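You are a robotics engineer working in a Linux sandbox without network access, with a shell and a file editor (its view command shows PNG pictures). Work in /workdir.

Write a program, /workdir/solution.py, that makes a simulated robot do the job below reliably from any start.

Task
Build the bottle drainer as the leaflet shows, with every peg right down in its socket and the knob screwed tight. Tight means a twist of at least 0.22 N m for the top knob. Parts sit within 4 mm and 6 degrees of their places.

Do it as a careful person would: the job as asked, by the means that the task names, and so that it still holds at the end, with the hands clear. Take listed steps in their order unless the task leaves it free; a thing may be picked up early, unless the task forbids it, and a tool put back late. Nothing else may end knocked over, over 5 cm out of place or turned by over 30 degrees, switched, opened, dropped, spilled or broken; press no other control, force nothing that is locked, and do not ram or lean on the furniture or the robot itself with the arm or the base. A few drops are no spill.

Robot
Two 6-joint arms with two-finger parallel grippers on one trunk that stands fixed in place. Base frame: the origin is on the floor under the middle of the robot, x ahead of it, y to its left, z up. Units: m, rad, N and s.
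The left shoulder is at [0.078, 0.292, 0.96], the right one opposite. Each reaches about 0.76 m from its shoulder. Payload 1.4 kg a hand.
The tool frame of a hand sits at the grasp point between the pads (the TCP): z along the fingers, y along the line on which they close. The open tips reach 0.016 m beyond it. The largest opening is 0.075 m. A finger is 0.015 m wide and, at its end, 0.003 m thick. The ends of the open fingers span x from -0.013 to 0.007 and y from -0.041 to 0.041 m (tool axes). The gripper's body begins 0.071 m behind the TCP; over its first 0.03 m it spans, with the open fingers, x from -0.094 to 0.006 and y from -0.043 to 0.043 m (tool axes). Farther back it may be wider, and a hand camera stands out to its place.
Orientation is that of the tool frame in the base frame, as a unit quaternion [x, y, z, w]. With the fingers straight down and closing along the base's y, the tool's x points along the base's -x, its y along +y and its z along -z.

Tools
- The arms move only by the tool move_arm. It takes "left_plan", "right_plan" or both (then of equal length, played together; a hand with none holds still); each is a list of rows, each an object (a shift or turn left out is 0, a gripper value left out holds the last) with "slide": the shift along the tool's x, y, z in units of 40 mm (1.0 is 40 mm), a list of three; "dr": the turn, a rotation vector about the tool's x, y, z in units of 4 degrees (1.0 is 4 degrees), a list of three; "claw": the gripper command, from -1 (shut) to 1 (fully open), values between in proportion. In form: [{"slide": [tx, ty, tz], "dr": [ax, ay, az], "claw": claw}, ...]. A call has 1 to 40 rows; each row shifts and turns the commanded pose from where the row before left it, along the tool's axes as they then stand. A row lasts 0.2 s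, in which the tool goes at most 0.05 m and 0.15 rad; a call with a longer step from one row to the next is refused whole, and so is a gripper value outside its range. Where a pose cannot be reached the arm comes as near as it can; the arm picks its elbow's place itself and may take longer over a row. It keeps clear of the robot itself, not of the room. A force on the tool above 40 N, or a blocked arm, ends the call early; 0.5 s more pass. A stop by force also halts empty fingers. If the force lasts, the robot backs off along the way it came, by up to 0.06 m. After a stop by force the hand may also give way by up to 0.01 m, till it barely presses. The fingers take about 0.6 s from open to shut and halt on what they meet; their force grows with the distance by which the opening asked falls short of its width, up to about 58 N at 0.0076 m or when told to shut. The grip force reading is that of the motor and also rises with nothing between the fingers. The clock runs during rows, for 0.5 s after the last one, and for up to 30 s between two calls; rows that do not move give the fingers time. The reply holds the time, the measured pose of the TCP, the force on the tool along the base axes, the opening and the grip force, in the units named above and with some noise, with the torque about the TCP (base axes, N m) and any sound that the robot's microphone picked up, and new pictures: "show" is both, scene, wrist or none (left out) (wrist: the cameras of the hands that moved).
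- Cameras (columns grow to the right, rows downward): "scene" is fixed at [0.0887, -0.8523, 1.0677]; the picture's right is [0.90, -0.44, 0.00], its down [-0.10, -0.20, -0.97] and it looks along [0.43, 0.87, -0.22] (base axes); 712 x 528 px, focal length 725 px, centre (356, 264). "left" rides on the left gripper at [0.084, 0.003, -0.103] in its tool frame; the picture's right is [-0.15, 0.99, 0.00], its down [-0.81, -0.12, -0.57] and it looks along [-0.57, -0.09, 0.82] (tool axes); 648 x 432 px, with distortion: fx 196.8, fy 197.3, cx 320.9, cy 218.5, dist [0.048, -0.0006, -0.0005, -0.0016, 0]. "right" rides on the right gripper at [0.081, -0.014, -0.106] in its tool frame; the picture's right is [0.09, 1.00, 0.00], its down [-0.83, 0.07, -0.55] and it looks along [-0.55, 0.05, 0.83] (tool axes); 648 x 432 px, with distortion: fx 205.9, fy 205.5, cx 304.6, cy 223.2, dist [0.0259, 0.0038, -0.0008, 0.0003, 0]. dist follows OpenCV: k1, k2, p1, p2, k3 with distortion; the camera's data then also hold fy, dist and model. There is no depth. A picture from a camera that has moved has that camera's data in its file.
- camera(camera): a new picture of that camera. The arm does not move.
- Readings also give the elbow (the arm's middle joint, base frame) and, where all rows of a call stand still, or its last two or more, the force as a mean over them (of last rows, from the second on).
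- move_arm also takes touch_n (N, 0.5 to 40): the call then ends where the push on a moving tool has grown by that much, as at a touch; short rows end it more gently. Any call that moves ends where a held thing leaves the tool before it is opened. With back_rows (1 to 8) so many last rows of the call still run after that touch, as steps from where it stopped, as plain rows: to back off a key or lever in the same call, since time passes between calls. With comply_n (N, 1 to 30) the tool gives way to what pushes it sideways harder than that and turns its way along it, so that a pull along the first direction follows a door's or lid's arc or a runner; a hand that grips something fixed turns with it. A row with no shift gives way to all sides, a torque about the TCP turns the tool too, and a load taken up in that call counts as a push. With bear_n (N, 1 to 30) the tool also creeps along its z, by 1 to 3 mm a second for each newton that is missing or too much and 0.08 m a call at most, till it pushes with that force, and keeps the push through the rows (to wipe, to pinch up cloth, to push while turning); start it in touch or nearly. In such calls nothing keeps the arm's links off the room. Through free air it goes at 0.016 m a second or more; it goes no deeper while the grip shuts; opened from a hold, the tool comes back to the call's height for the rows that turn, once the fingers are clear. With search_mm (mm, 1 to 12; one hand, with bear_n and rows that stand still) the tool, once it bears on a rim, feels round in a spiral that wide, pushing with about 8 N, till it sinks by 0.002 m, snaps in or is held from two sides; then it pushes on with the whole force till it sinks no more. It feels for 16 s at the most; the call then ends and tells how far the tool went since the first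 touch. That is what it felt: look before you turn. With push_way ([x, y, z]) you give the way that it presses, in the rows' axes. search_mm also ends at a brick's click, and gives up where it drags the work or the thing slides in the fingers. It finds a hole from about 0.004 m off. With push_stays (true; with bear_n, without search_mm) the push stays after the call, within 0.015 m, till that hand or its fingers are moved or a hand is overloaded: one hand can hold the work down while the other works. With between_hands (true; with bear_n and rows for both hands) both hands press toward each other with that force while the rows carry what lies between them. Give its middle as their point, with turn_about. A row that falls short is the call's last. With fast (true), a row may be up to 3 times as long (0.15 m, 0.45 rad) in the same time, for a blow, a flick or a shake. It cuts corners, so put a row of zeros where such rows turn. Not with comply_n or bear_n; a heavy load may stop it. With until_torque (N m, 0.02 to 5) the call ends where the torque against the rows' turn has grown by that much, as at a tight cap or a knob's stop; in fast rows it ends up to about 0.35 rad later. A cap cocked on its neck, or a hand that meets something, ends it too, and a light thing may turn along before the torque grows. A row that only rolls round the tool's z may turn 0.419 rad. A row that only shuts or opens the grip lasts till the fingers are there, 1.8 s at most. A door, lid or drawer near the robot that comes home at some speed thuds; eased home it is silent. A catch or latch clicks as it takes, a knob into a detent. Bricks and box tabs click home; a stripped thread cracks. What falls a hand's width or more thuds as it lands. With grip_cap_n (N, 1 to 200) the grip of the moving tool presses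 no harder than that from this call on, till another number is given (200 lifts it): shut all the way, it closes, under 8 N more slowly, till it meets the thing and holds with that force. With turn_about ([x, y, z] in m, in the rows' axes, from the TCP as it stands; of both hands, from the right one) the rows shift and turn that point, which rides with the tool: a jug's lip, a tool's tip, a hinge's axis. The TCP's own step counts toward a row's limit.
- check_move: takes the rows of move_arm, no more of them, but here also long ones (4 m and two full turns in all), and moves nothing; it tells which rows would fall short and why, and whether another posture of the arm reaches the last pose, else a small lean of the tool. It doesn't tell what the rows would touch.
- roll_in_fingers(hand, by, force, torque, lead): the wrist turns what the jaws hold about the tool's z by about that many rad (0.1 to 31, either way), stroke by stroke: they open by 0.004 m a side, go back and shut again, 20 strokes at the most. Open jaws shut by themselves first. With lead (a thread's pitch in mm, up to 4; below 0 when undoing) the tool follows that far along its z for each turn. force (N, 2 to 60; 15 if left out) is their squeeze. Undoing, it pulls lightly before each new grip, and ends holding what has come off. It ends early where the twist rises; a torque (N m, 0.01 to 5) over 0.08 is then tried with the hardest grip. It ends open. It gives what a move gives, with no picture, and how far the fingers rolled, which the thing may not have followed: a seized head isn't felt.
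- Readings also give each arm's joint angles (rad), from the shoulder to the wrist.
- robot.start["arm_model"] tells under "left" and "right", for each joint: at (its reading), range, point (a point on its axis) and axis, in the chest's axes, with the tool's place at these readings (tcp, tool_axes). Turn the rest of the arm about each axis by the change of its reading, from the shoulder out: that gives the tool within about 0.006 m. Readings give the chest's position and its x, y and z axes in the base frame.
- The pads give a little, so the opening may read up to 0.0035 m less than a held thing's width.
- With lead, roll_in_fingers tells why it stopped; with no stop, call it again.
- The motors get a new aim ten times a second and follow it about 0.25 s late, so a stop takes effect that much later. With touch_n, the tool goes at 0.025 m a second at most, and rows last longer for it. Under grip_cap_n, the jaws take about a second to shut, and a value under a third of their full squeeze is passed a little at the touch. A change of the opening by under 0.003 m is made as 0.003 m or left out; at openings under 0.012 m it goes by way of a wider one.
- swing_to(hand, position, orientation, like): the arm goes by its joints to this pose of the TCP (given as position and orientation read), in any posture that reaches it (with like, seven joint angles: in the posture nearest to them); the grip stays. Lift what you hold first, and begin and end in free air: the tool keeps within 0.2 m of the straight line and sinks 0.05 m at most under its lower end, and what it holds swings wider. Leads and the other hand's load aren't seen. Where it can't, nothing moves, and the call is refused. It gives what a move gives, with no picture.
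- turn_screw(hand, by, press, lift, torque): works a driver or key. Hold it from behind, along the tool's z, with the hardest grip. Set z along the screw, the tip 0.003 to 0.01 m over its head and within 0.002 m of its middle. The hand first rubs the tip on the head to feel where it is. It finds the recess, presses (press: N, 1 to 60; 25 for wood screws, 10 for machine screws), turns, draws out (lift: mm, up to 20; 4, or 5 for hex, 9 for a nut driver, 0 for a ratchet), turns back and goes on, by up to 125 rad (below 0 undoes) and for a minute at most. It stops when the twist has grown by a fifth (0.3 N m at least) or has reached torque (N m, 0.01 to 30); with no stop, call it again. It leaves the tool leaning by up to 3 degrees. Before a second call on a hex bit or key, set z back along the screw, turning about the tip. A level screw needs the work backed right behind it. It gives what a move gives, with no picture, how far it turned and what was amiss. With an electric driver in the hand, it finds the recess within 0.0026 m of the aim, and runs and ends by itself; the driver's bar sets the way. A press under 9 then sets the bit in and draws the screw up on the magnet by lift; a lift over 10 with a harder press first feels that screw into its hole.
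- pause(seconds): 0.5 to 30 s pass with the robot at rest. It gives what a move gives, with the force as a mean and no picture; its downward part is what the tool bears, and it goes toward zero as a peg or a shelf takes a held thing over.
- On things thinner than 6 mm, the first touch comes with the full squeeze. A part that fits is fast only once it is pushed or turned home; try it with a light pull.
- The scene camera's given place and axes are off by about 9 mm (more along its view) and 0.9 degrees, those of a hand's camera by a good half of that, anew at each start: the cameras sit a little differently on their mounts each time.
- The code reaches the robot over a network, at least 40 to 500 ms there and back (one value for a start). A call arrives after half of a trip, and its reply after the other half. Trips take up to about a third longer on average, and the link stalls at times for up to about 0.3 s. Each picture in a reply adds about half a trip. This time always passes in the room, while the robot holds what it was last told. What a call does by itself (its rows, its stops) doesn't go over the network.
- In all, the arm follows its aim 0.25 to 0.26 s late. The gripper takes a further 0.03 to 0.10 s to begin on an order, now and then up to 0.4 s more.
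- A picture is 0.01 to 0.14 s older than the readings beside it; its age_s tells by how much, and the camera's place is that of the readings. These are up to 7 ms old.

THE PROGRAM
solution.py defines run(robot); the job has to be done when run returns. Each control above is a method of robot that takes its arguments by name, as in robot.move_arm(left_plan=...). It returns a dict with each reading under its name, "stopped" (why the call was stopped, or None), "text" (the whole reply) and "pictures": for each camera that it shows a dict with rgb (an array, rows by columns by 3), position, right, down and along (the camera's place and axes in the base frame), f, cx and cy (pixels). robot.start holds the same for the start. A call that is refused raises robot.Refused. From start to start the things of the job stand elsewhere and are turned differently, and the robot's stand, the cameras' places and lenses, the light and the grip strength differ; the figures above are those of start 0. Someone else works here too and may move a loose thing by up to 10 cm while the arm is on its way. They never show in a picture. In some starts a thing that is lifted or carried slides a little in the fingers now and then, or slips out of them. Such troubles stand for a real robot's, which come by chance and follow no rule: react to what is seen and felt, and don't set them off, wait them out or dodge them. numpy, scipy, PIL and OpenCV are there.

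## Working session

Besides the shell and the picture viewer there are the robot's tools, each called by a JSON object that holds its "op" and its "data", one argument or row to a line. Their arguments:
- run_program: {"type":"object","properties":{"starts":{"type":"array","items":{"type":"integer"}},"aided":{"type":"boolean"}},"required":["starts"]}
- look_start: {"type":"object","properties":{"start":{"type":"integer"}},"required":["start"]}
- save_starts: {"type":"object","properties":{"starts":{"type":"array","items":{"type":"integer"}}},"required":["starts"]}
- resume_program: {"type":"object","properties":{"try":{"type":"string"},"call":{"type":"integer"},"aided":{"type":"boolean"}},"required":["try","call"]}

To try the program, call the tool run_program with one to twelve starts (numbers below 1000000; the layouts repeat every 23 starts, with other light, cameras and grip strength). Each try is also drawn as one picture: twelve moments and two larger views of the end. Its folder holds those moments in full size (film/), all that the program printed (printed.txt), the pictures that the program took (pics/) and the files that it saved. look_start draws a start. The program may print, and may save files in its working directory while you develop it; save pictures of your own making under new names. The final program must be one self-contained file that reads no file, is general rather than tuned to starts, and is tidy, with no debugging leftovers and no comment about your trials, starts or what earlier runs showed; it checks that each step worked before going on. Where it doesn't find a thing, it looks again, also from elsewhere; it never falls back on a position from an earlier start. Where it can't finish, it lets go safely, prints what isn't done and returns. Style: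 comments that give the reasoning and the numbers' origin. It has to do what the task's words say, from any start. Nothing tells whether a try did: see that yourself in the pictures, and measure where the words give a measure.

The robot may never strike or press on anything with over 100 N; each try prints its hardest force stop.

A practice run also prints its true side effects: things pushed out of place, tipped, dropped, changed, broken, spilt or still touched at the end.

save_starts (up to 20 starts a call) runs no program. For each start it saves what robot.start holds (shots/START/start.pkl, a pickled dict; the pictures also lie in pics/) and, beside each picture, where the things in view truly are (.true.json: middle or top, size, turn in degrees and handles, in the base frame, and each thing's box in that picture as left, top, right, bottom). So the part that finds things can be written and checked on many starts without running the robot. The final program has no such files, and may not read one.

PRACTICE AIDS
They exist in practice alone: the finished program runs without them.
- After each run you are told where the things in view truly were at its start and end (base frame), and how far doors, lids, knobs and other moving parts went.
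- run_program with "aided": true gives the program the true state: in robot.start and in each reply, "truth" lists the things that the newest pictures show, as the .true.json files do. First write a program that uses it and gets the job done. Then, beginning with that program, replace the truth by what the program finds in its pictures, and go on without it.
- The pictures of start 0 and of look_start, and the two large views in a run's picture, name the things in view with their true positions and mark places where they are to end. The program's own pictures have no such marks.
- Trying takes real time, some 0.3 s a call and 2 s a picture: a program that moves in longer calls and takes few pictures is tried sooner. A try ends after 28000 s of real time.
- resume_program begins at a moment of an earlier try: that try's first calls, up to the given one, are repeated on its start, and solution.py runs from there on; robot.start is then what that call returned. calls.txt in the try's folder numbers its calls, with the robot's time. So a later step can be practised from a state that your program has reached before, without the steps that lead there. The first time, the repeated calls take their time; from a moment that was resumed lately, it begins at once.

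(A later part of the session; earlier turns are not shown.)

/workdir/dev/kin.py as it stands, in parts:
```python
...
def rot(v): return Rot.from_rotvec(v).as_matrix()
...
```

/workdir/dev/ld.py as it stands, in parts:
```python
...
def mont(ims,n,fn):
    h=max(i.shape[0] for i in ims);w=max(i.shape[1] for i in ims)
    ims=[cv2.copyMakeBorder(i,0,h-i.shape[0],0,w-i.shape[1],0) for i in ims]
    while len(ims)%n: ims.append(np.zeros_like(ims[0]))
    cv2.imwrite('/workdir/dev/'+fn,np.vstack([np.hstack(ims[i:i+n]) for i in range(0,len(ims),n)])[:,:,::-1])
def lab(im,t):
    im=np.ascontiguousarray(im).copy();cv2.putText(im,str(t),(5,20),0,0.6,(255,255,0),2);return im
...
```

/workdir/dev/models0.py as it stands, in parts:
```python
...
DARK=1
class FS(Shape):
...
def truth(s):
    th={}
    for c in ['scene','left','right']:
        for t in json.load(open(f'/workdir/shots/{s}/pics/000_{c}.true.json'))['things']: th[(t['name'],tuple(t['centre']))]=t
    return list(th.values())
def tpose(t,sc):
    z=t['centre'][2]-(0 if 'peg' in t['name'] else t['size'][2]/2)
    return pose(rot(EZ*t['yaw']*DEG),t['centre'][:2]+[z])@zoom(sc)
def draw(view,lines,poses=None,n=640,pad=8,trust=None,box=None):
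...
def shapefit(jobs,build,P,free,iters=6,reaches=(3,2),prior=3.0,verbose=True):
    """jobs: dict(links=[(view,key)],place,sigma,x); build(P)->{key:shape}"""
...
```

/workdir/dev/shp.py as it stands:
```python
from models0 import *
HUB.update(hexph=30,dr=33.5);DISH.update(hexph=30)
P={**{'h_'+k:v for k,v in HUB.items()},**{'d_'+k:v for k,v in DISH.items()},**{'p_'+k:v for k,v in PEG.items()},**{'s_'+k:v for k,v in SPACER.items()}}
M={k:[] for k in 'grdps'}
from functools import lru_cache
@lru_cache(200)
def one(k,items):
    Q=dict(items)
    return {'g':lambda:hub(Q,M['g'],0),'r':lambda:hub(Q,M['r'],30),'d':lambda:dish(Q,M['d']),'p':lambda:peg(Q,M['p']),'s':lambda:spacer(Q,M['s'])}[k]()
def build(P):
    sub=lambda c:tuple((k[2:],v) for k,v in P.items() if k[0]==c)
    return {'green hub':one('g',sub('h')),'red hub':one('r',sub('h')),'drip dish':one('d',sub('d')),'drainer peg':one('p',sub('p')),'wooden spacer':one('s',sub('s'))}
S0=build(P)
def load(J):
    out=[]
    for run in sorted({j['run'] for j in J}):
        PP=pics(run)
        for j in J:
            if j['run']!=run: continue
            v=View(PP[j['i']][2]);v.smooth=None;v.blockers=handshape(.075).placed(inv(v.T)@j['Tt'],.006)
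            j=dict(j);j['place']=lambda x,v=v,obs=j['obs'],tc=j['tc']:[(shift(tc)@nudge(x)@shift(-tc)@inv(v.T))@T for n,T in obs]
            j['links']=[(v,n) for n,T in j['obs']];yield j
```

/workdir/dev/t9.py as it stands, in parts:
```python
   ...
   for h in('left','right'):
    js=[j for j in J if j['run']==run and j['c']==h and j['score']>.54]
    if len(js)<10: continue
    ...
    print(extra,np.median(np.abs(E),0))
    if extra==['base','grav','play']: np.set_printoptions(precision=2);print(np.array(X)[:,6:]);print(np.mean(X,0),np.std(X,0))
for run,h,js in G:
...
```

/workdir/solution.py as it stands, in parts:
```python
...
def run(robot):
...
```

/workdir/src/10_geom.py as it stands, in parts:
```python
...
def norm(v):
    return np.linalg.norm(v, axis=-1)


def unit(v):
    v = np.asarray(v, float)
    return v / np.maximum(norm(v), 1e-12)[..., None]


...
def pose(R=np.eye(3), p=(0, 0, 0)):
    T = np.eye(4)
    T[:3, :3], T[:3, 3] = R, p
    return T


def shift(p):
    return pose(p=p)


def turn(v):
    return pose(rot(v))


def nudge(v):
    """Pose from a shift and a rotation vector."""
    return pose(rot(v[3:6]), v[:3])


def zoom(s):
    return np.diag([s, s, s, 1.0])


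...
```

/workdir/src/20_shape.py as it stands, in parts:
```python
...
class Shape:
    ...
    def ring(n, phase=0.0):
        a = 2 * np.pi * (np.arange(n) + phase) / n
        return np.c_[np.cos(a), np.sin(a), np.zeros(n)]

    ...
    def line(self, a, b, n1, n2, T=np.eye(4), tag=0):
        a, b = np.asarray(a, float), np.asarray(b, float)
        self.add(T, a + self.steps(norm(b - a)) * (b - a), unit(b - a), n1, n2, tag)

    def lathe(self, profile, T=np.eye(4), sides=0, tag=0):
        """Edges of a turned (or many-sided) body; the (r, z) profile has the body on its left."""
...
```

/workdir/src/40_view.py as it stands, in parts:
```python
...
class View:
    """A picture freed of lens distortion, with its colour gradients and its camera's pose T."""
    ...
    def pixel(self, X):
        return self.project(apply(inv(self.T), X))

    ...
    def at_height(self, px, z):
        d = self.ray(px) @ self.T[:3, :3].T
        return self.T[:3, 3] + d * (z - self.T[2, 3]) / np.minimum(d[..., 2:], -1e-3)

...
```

```bash
cd /workdir/dev && cat > t13.py <<'E'
from models0 import *
ims=[]
for s in (5,1,2,3,9,12):
    st=pickle.load(open(f'/workdir/shots/{s}/start.pkl','rb'));v=View(st['pictures']['scene']);im=(255*(v.rgb/255.)**.6).astype(np.uint8)
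    C=np.array(list(itertools.product((-.15,.17),(-.45,.45),(.85,.89))))
    for a,b in itertools.combinations(C,2):
        if (a!=b).sum()==1: cv2.line(im,*[tuple(v.pixel(p).astype(int).tolist()) for p in(a,b)],(0,255,255),1)
    ims.append(lab(im,s))
mont(ims,3,'a.jpg')
E
python t13.py
```

```text
(no output)
```

View /workdir/dev/a.jpg

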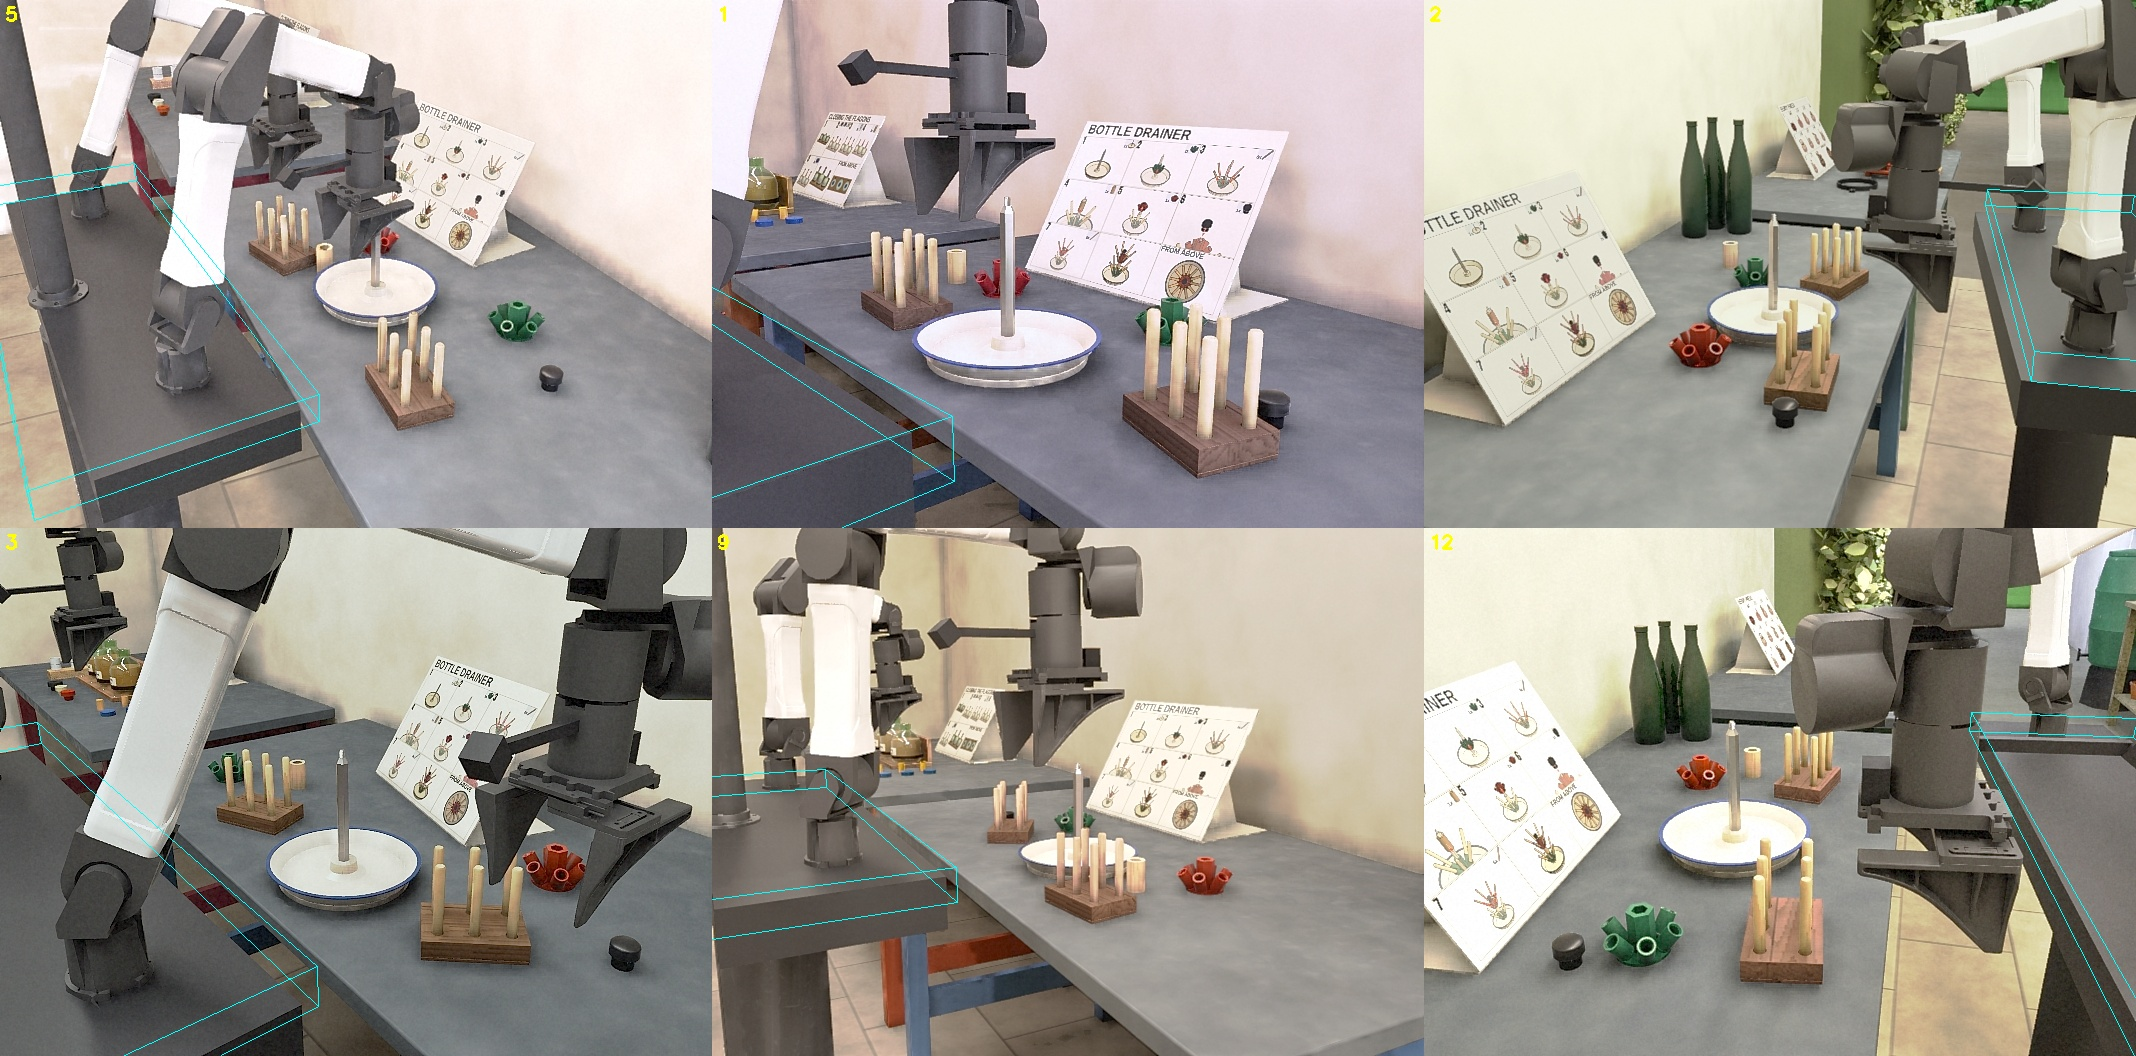

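```bash
cd /workdir/dev && cat > t13.py <<'E'
from shp import *
np.set_printoptions(precision=3,suppress=True)
def scene(s):
    st=pickle.load(open(f'/workdir/shots/{s}/start.pkl','rb'));v=View(st['pictures']['scene']);T=truth(s);d=[t for t in T if 'dish' in t['name']][0];sc=(d['size'][0]+d['size'][2])/.435
    T=[t for t in T if t['name'] in S0]
    pl=lambda x:[nudge(x)@inv(v.T)@tpose(t,sc) for t in T]
    f=max((Fit([(v,S0[t['name']]) for t in T],pl,[.01]*3+[.015]*3,(10,5,3,2),[0,0,0,a,b,0]) for a in(-.015,0,.015) for b in(-.015,0,.015)),key=lambda f:f.score)
    v.T=v.T@inv(nudge(f.x));print(s,f.score,f.x,'sc',sc,d['centre']);return v,d['foot_top_z'][0]
for s,P in((1,np.array([[1026,272],[1216,318],[1288,131],[1083,122]])-[712,0]),(9,np.array([[1084,812],[1200,842],[1259,710],[1130,702]])-[712,528])):
    v,zt=scene(s);a,b=v.at_height(P[:2],zt);u=unit(b-a)
    for c,p in((b,P[2]),(a,P[3])):
        d=v.T[:3,:3]@v.ray(p);t=v.T[:3,3]+d*((c-v.T[:3,3])@u)/(d@u);print(c,norm(b-a),t-c,norm(t-c),norm((t-c)[:2]))
ims=[]
for s,P in((2,np.array([[1694,232],[1692,121]])-[1424,0]),(12,np.array([[1647,739],[1641,626]])-[1424,528])):
    v,zt=scene(s);a=v.at_height(P[0],zt);print(a)
    Q=dict(r=35,z1=150,r2=28,z2=200,r3=15,z3=265,h=305,rt=14);memo=[]
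    def mk(Q):
        b=FS(memo,5*MM);g=lambda k:Q[k]*MM
        b.lathe([(0,0),(g('r'),0),(g('r'),g('z1')),(g('r2'),.2),(g('r3'),.26),(g('rt'),g('h')),(0,g('h'))],tag=DARK);b.rod(g('r'),0,g('z1'));return {'b':b}
    job=dict(links=[(v,'b')],place=lambda x:[inv(v.T)@shift(a+[*x,0])],sigma=[.02,.02],x=np.zeros(2));shapefit([job],mk,Q,['r','z1','r2','r3','h','rt'],10,(5,3),verbose=False);print(job['x'])
    ims.append(draw(v,job['fit'].lines,job['fit'].poses,pad=20))
mont(ims,2,'a.jpg')
E
python t13.py
```

```text
1 0.5518285445226756 [-0.004 -0.002 -0.     0.022 -0.011  0.013] sc 1.0298850574712644 [0.518, -0.08, 0.823]
[ 0.872 -0.155  0.718] 0.41565396610929867 [0.197 0.016 0.28 ] 0.34263841253391586 0.1974564488969426
[0.838 0.259 0.718] 0.41565396610929867 [0.159 0.013 0.28 ] 0.32219068770790643 0.15966675815863465
9 0.5026087324662071 [-0.002 -0.016  0.003  0.005 -0.     0.   ] sc 0.942528735632184 [0.525, -0.076, 0.826]
[ 0.84  -0.029  0.73 ] 0.39096710718248506 [0.171 0.03  0.268] 0.3193566331137528 0.17310729421393647
[0.772 0.356 0.73 ] 0.39096710718248506 [0.147 0.026 0.27 ] 0.3088066810104496 0.14936477038747237
2 0.556333086000898 [-0.001  0.008 -0.007 -0.004 -0.02   0.004] sc 1.0781609195402297 [0.556, 0.007, 0.829]
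[ 0.897 -0.589  0.719]
{'r': (33.32, 0.34), 'z1': (152.08, 2.77), 'r2': (25.61, 0.58), 'r3': (12.46, 0.6), 'h': (306.66, 0.86), 'rt': (12.79, 0.86)}
[-0.008  0.026]
12 0.5222222160090816 [-0.009 -0.002 -0.014  0.013  0.004 -0.   ] sc 1.0482758620689654 [0.584, -0.067, 0.836]
[ 0.924 -0.607  0.73 ]
{'r': (37.07, 0.3), 'z1': (141.22, 2.24), 'r2': (22.55, 0.52), 'r3': (12.03, 0.57), 'h': (303.05, 1.81), 'rt': (21.99, 1.62)}
[-0.009  0.007]
```

View /workdir/dev/a.jpg

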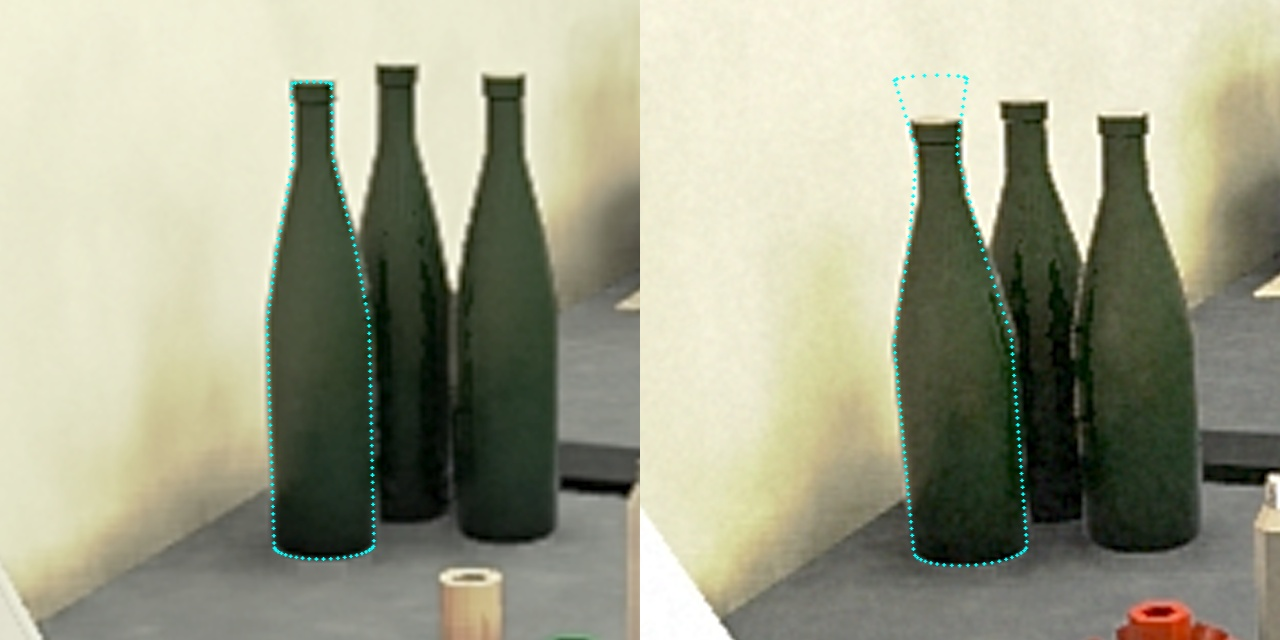

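```bash
cd /workdir/dev && cat > t14.py <<'E'
from shp import *
J=pickle.load(open('poses2.pkl','rb'))
P0=pickle.load(open('P.pkl','rb'));S1=build(P0)
J=[j for j in J if j['score']>.52 and j['run'].startswith('006')]
memo=[];memo2=[]
def mk(P):
    s=FS(memo,4*MM);g=lambda k:P[k]*MM
    a,b,h=g('a'),g('b'),g('h');c=[np.array(v) for v in[(a,b,0),(-a,b,0),(-a,-b,0),(a,-b,0)]];n=[EY,-EX,-EY,EX]
    for k in range(4):
        s.line(c[k],c[(k+1)%4],n[k],-EZ);s.line(c[k]+h*EZ,c[(k+1)%4]+h*EZ,n[k],EZ);s.line(c[k],c[k]+h*EZ,n[k],n[k-1])
    s.box((-a,-b,0),(a,b,h))
    d=FS(memo2);d.lathe([(g('br'),g('b0')-.001),(g('br'),g('b0')),(g('br2'),g('b1')),(0,g('b1'))]);d.rod(g('br'),0,g('b1'))
    d.lathe([(0,0),(g('fr'),0),(g('fr'),.002)]);d.rod(.097,0,.012,r1=.104)
    u=d.ring(120)
    for sd in(-1,1): d.flanks=np.vstack([d.flanks,np.c_[u*g('R')+EZ*g('Z'),np.cross(EZ,u),np.tile([g('r'),0,sd,0],(120,1))]])
    H=turn(EZ*30*DEG)
    d.lathe([(g('pr'),0.035),(g('pr'),g('pz')),(g('tr'),g('tz'))],H,sides=6);d.rod(g('pr'),0,g('pz'),H,6)
    d.lathe([(g('sr'),g('tz')+.001),(g('sr'),g('sz')),(0,g('sz'))]);d.rod(g('sr'),g('pz'),g('sz'))
    return {**S1,'rack':s,'drip dish':d}
P=dict(a=44.8,b=64.8,h=29,br=20.4,br2=20,b0=17.5,b1=32.5,fr=96.5,R=113.3,Z=30,r=3,pr=9.2,pz=184.3,tr=4.5,tz=193.5,sr=3.6,sz=203)
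jobs=[]
from functools import cache
@cache
def racks(run):
    T=truth(int(run.split('start')[1]));Q=np.array([t['centre'] for t in T if 'peg' in t['name']]);zt=[t for t in T if 'dish' in t['name']][0]['foot_top_z'][0];o=[]
    for sg in(1,-1):
        q=Q[Q[:,1]*sg>0][:,:2]
        if len(q)!=6: continue
        u,s,vt=np.linalg.svd(q-q.mean(0));a=np.arctan2(vt[1,1],vt[1,0]);o.append((pose(rot(EZ*a),[*q.mean(0),zt]),s/[2,np.sqrt(1.5)]))
    return o
def job(j):
    v=j['links'][0][0];v.T=j['true'];tc=j['tc'];obs=list(j['obs'])+[('rack',T@zoom(j['sc'])) for T,_ in racks(j['run'])]
    return dict(links=[(v,n) for n,T in obs],place=lambda x,obs=obs,v=v:[shift(tc)@nudge(x)@shift(-tc)@inv(v.T)@T for n,T in obs],sigma=[.01]*3+[.03]*3,x=np.zeros(6))
jobs=[job(j) for j in load(J[::4])]
shapefit(jobs,mk,P,list(P),8,(4,2));del jobs
S2=mk(P);out=[]
for j in load(J):
    b=job(j);f=Fit([(v,S2[n]) for v,n in b['links']],b['place'],b['sigma'],(4,2,2))
    j['true']=j['true']@inv(shift(j['tc'])@nudge(f.x)@shift(-j['tc']));j['cov']=f.covariance;j['score']=f.score
    out.append({k:v for k,v in j.items() if k not in('links','place')})
pickle.dump(out,open('poses3.pkl','wb'))
E
OMP_NUM_THREADS=1 python t14.py
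sed -e "s/^G=\[\]/G=[];J=pickle.load(open('poses3.pkl','rb'))/" -e "s/          sag=/          lag=[ax[k]*(j['q']-j['qc'])[k]*.3 for k in range(6)],sgn=[ax[k]*np.tanh((j['q']-j['qc'])[k]\/.003)*.003 for k in range(6)],sag=/" -e "s/j\['score'\]>.54\]/j['score']>.54 and j['qc'] is not None]/" -e "s/^for extra in .*/for extra in [['base','grav']]+[['base','grav',k] for k in('lag','sgn','play')]+[['base','grav','lag',k] for k in('gain','sin2','length','play','geo','flex')]+[['grav','lag'],['base','lag']]:/" -e "s/extra==\['base','grav','play'\]/extra==['base','grav','lag']/" t9.py | head -n -3 > t15.py; OMP_NUM_THREADS=1 python t15.py
```

```text
0 0.619 0.68
1 0.636 0.89
2 0.648 0.596
3 0.654 0.206
4 0.656 0.171
5 0.656 0.167
6 0.656 0.187
7 0.656 0.14
{'a': (44.77, 0.03), 'b': (65.05, 0.03), 'h': (27.94, 0.03), 'br': (21.43, 0.05), 'br2': (19.82, 0.04), 'b0': (15.83, 0.06), 'b1': (30.04, 0.04), 'fr': (98.13, 0.05), 'R': (113.42, 0.02), 'Z': (30.94, 0.03), 'r': (2.76, 0.01), 'pr': (9.22, 0.01), 'pz': (184.01, 0.07), 'tr': (4.41, 1.35), 'tz': (193.61, 2.68), 'sr': (3.63, 0.05), 'sz': (202.55, 0.1)}
['base', 'grav'] [ 1.   0.6  0.9  1.8  3.   2.3 15.5]
['base', 'grav', 'lag'] [ 1.   0.6  0.8  1.6  2.7  1.9 12.6]
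[[ 0.37 -0.38  0.12 -0.16  0.4  -1.01 -0.18 -0.31  0.04 -0.1  -0.24  0.3   0.09  0.57  1.22  0.17  0.22  0.07  0.11  0.14  0.14]
 [ 0.52  0.32  1.06  0.27  1.08 -0.78  0.76  0.6  -0.1   0.43 -0.82  0.4  -0.15  0.31  1.43  0.66  0.21  0.04  0.24  0.14  0.37]
 [-1.49 -0.21 -0.14 -1.28 -0.2  -1.31 -2.21 -0.58 -0.19 -0.16 -0.7   0.42  0.44  0.49  1.37  0.    0.04  0.04 -0.02  0.05  0.11]
 [ 0.44 -0.05  0.22  0.34  0.55 -0.38  0.94  0.3  -0.2   0.75 -0.67  0.43  0.28  0.58  2.57  0.02  0.03  0.04  0.01 -0.01 -0.01]
 [-1.28  0.22  0.62 -0.48 -0.76  0.57 -0.66 -0.12 -0.15  0.42 -1.06  0.37  0.36  0.52  1.03  0.01  0.04  0.03  0.02  0.03  0.  ]
 [ 0.08  0.15  0.53 -1.48  0.1  -0.56 -2.7  -0.23 -0.28  0.1  -1.18  0.56  0.02  0.38  1.52  0.03  0.01  0.01  0.12 -0.08  0.  ]
 [-0.67  0.3  -0.82  1.19 -0.04 -0.65  1.71  0.44 -0.61 -1.3  -0.48  0.45 -0.09  0.49  0.95  0.6   0.02  0.01  0.03 -0.05  0.04]]
[ 0.59  0.72  0.45 -0.78  0.3   0.09 -0.29  0.05  0.23 -0.23  0.16 -0.59 -0.33  0.01 -0.21  0.02 -0.74  0.42  0.13  0.48  1.44  0.21  0.08  0.03  0.07  0.03  0.1 ] [1.11 1.11 0.53 0.84 0.58 0.46 0.79 0.25 0.56 0.87 0.54 0.55 1.52 0.4  0.19 0.61 0.3  0.07 0.21 0.09 0.5  0.27 0.08 0.02 0.09 0.08 0.13]
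['base', 'grav', 'sgn'] [0.56 0.53 0.6  1.68 1.97 1.52 7.73]
['base', 'grav', 'play'] [ 1.03  0.7   0.89  1.9   2.8   2.28 15.62]
['base', 'grav', 'lag', 'gain'] [ 1.02  0.67  0.88  1.77  2.35  2.06 13.31]
['base', 'grav', 'lag', 'sin2'] [ 0.95  0.6   0.79  1.59  2.51  1.82 13.56]
['base', 'grav', 'lag', 'length'] [ 1.05  0.62  0.8   1.73  2.75  1.82 12.58]
['base', 'grav', 'lag', 'play'] [ 1.09  0.63  0.82  1.83  2.89  1.98 13.  ]
['base', 'grav', 'lag', 'geo'] [ 1.03  0.64  0.95  1.68  2.74  2.19 14.37]
['base', 'grav', 'lag', 'flex'] [ 0.99  0.6   0.83  1.65  2.71  1.9  12.59]
['grav', 'lag'] [ 1.68  1.37  1.4   3.57  4.21  3.57 41.8 ]
['base', 'lag'] [ 1.11  0.75  1.04  2.25  3.33  2.92 18.93]
```

```bash
cd /workdir/dev && sed -i -e "s/,sag=/,**{'s%g'%w:[ax[k]*np.tanh((j['q']-j['qc'])[k]\/w*1e3)*.003 for k in range(6)] for w in(.1,1,2,5,8)},sag=/" -e "s/^for extra in .*/for extra in [['base','grav',k] for k in('s0.1','s1','s2','sgn','s5','s8')]+[['base','grav','sgn',k] for k in('lag','gain','sin2','length','play','geo','flex')]:/" -e "s/extra==\['base','grav','lag'\]/extra==['base','grav','sgn']/" t15.py; OMP_NUM_THREADS=1 python t15.py
```

```text
['base', 'grav', 's0.1'] [0.5 0.5 0.6 1.8 1.9 1.6 6.9]
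['base', 'grav', 's1'] [0.5 0.4 0.6 1.8 1.8 1.5 7.2]
['base', 'grav', 's2'] [0.5 0.5 0.6 1.7 1.8 1.5 7.8]
['base', 'grav', 'sgn'] [0.6 0.5 0.6 1.7 2.  1.5 7.7]
[[ 0.3  -0.47 -0.23 -0.08  0.4  -1.02 -0.15 -0.34 -0.14 -0.03 -0.2   0.31  0.27  0.51  1.59  1.01  0.33  0.05  0.19  0.34  0.29]
 [ 0.66  0.18  1.08  0.27  1.06 -0.78  0.81  0.61 -0.14  0.29 -0.8   0.42 -0.12  0.33  1.22  0.76  0.21 -0.06  0.23  0.18  0.44]
 [-1.27 -0.26 -0.19 -1.27 -0.22 -1.32 -2.26 -0.62 -0.28 -0.22 -0.76  0.51  0.34  0.58  1.41  0.79  0.12  0.1  -0.16  0.22  0.33]
 [ 0.75 -0.33  0.03  0.36  0.57 -0.37  0.94  0.29 -0.33  0.89 -0.64  0.53  0.4   0.68  2.61  0.7   0.27  0.05  0.18  0.03  0.16]
 [-1.08  0.31  0.49 -0.46 -0.73  0.58 -0.71 -0.03 -0.17  0.3  -1.03  0.39  0.31  0.54  1.3   0.83  0.23  0.13 -0.    0.46  0.22]
 [-0.47  0.47  0.26 -1.65 -0.02 -0.65 -3.08 -0.23  0.13  0.51 -1.11  0.4   0.28  0.66  0.63  1.12  0.27  0.06  0.16  0.25  0.2 ]
 [-0.69  0.34 -0.89  1.2  -0.04 -0.65  1.78  0.49 -0.75 -1.23 -0.52  0.43 -0.06  0.52  1.34  0.79  0.28  0.09  0.12  0.05  0.27]]
[ 0.55  0.77  0.43 -0.82  0.29  0.09 -0.26  0.03  0.08 -0.23  0.15 -0.6  -0.38  0.02 -0.24  0.07 -0.72  0.43  0.2   0.55  1.44  0.86  0.24  0.06  0.1   0.22  0.27] [1.12 1.04 0.5  0.97 0.57 0.44 0.76 0.35 0.57 0.91 0.54 0.56 1.64 0.42 0.25 0.63 0.29 0.07 0.19 0.11 0.55 0.14 0.06 0.06 0.13 0.14 0.08]
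['base', 'grav', 's5'] [0.62 0.56 0.61 1.61 2.12 1.51 8.08]
['base', 'grav', 's8'] [0.72 0.58 0.63 1.7  2.34 1.57 8.79]
['base', 'grav', 'sgn', 'lag'] [0.58 0.55 0.68 1.8  2.14 1.66 8.18]
['base', 'grav', 'sgn', 'gain'] [0.54 0.49 0.56 1.81 2.02 1.62 8.69]
['base', 'grav', 'sgn', 'sin2'] [0.64 0.52 0.69 1.88 1.88 1.64 7.78]
['base', 'grav', 'sgn', 'length'] [0.56 0.54 0.54 1.68 2.02 1.62 8.07]
['base', 'grav', 'sgn', 'play'] [0.58 0.53 0.64 1.72 1.99 1.47 8.37]
['base', 'grav', 'sgn', 'geo'] [0.57 0.54 0.55 1.85 1.92 1.76 7.95]
['base', 'grav', 'sgn', 'flex'] [0.55 0.51 0.56 1.63 2.05 1.59 7.25]
```

```bash
cd /workdir/dev && sed -i -e "s/,sag=/,**{'u%g'%w:[ax[k]*np.tanh((j['g']+(j['q']-j['qc'])*[80,80,80,10,10,10])[k]\/w)*.003 for k in (0,3,4,5)] for w in(.05,.1,.2,.3)},g2=[ax[k]*(j['g']+(j['q']-j['qc'])*[80,80,80,10,10,10])[k]*s for k,s in((1,.002),(2,.002),(3,.005),(4,.005))],sag=/" -e "s/^for extra in .*/for extra in [['base',g,k] for g in ('grav','g2') for k in('s1','u0.05','u0.1','u0.2','u0.3')]:/" -e "s/extra==\['base','grav','sgn'\]/extra==['base','g2','u0.2']/" t15.py; OMP_NUM_THREADS=1 python t15.py
```

```text
['base', 'grav', 's1'] [0.5 0.4 0.6 1.8 1.8 1.5 7.2]
['base', 'grav', 'u0.05'] [0.5 0.5 0.6 2.  1.8 1.8 7.1]
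['base', 'grav', 'u0.1'] [0.5 0.5 0.7 1.8 1.7 1.7 6.9]
['base', 'grav', 'u0.2'] [0.5 0.6 0.7 1.8 1.8 1.7 6.9]
['base', 'grav', 'u0.3'] [0.5 0.6 0.6 1.9 1.8 1.8 7.8]
['base', 'g2', 's1'] [ 0.7  0.7  0.7  2.   2.7  2.2 13.5]
['base', 'g2', 'u0.05'] [0.6 0.6 0.7 1.8 2.3 1.9 9.3]
['base', 'g2', 'u0.1'] [0.7 0.6 0.7 1.8 2.  1.9 9.1]
['base', 'g2', 'u0.2'] [0.7 0.6 0.7 1.8 1.9 1.9 8.9]
[[ 0.36 -0.49  0.08 -0.02  0.39 -1.01 -0.11 -0.34 -0.17 -0.07 -0.23  0.33  0.06  0.9   0.38  1.09 -0.94  1.53  0.86]
 [ 0.78  0.26  1.07  0.24  1.08 -0.77  0.81  0.6  -0.13  0.38 -0.79  0.38 -0.09  0.72  0.58  0.88  0.    0.65  0.75]
 [-1.29  0.58 -0.2  -1.32 -0.18 -1.32 -2.41 -0.48  0.03  0.25 -0.57  0.14  0.14  0.1   0.51  0.86  1.28  0.64  0.76]
 [ 0.38  0.68 -0.08  0.48  0.55 -0.42  0.7   0.31 -0.09  0.42 -0.46  0.09  0.15  0.2  -0.36  0.77 -0.58  2.06  0.28]
 [-1.32  0.86  0.65 -0.39 -0.76  0.57 -0.73 -0.11 -0.26  0.42 -1.05  0.15  0.12  0.32  0.11  0.87 -0.03  1.37  0.24]
 [-0.76  1.57  0.44 -1.67 -0.11 -0.71 -3.27 -0.22  0.52  0.63 -0.99  0.04  0.04  0.54 -0.04  1.06 -0.13  0.7   0.38]
 [-0.52  0.89 -1.24  1.29  0.03 -0.64  1.73  0.42 -0.58 -1.22 -0.4   0.2   0.15  0.57 -2.04  0.78 -1.36  1.7   0.84]]
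[ 0.56  0.76  0.41 -0.84  0.36  0.14 -0.34  0.62  0.1  -0.2   0.14 -0.61 -0.47  0.02 -0.1   0.12 -0.64  0.19  0.08  0.48 -0.12  0.9  -0.25  1.24  0.59] [1.12 0.96 0.51 0.9  0.55 0.45 0.79 0.59 0.69 0.95 0.55 0.55 1.68 0.38 0.31 0.58 0.29 0.12 0.08 0.27 0.84 0.12 0.78 0.53 0.26]
['base', 'g2', 'u0.3'] [ 0.68  0.59  0.71  1.79  2.08  1.85 10.05]
```

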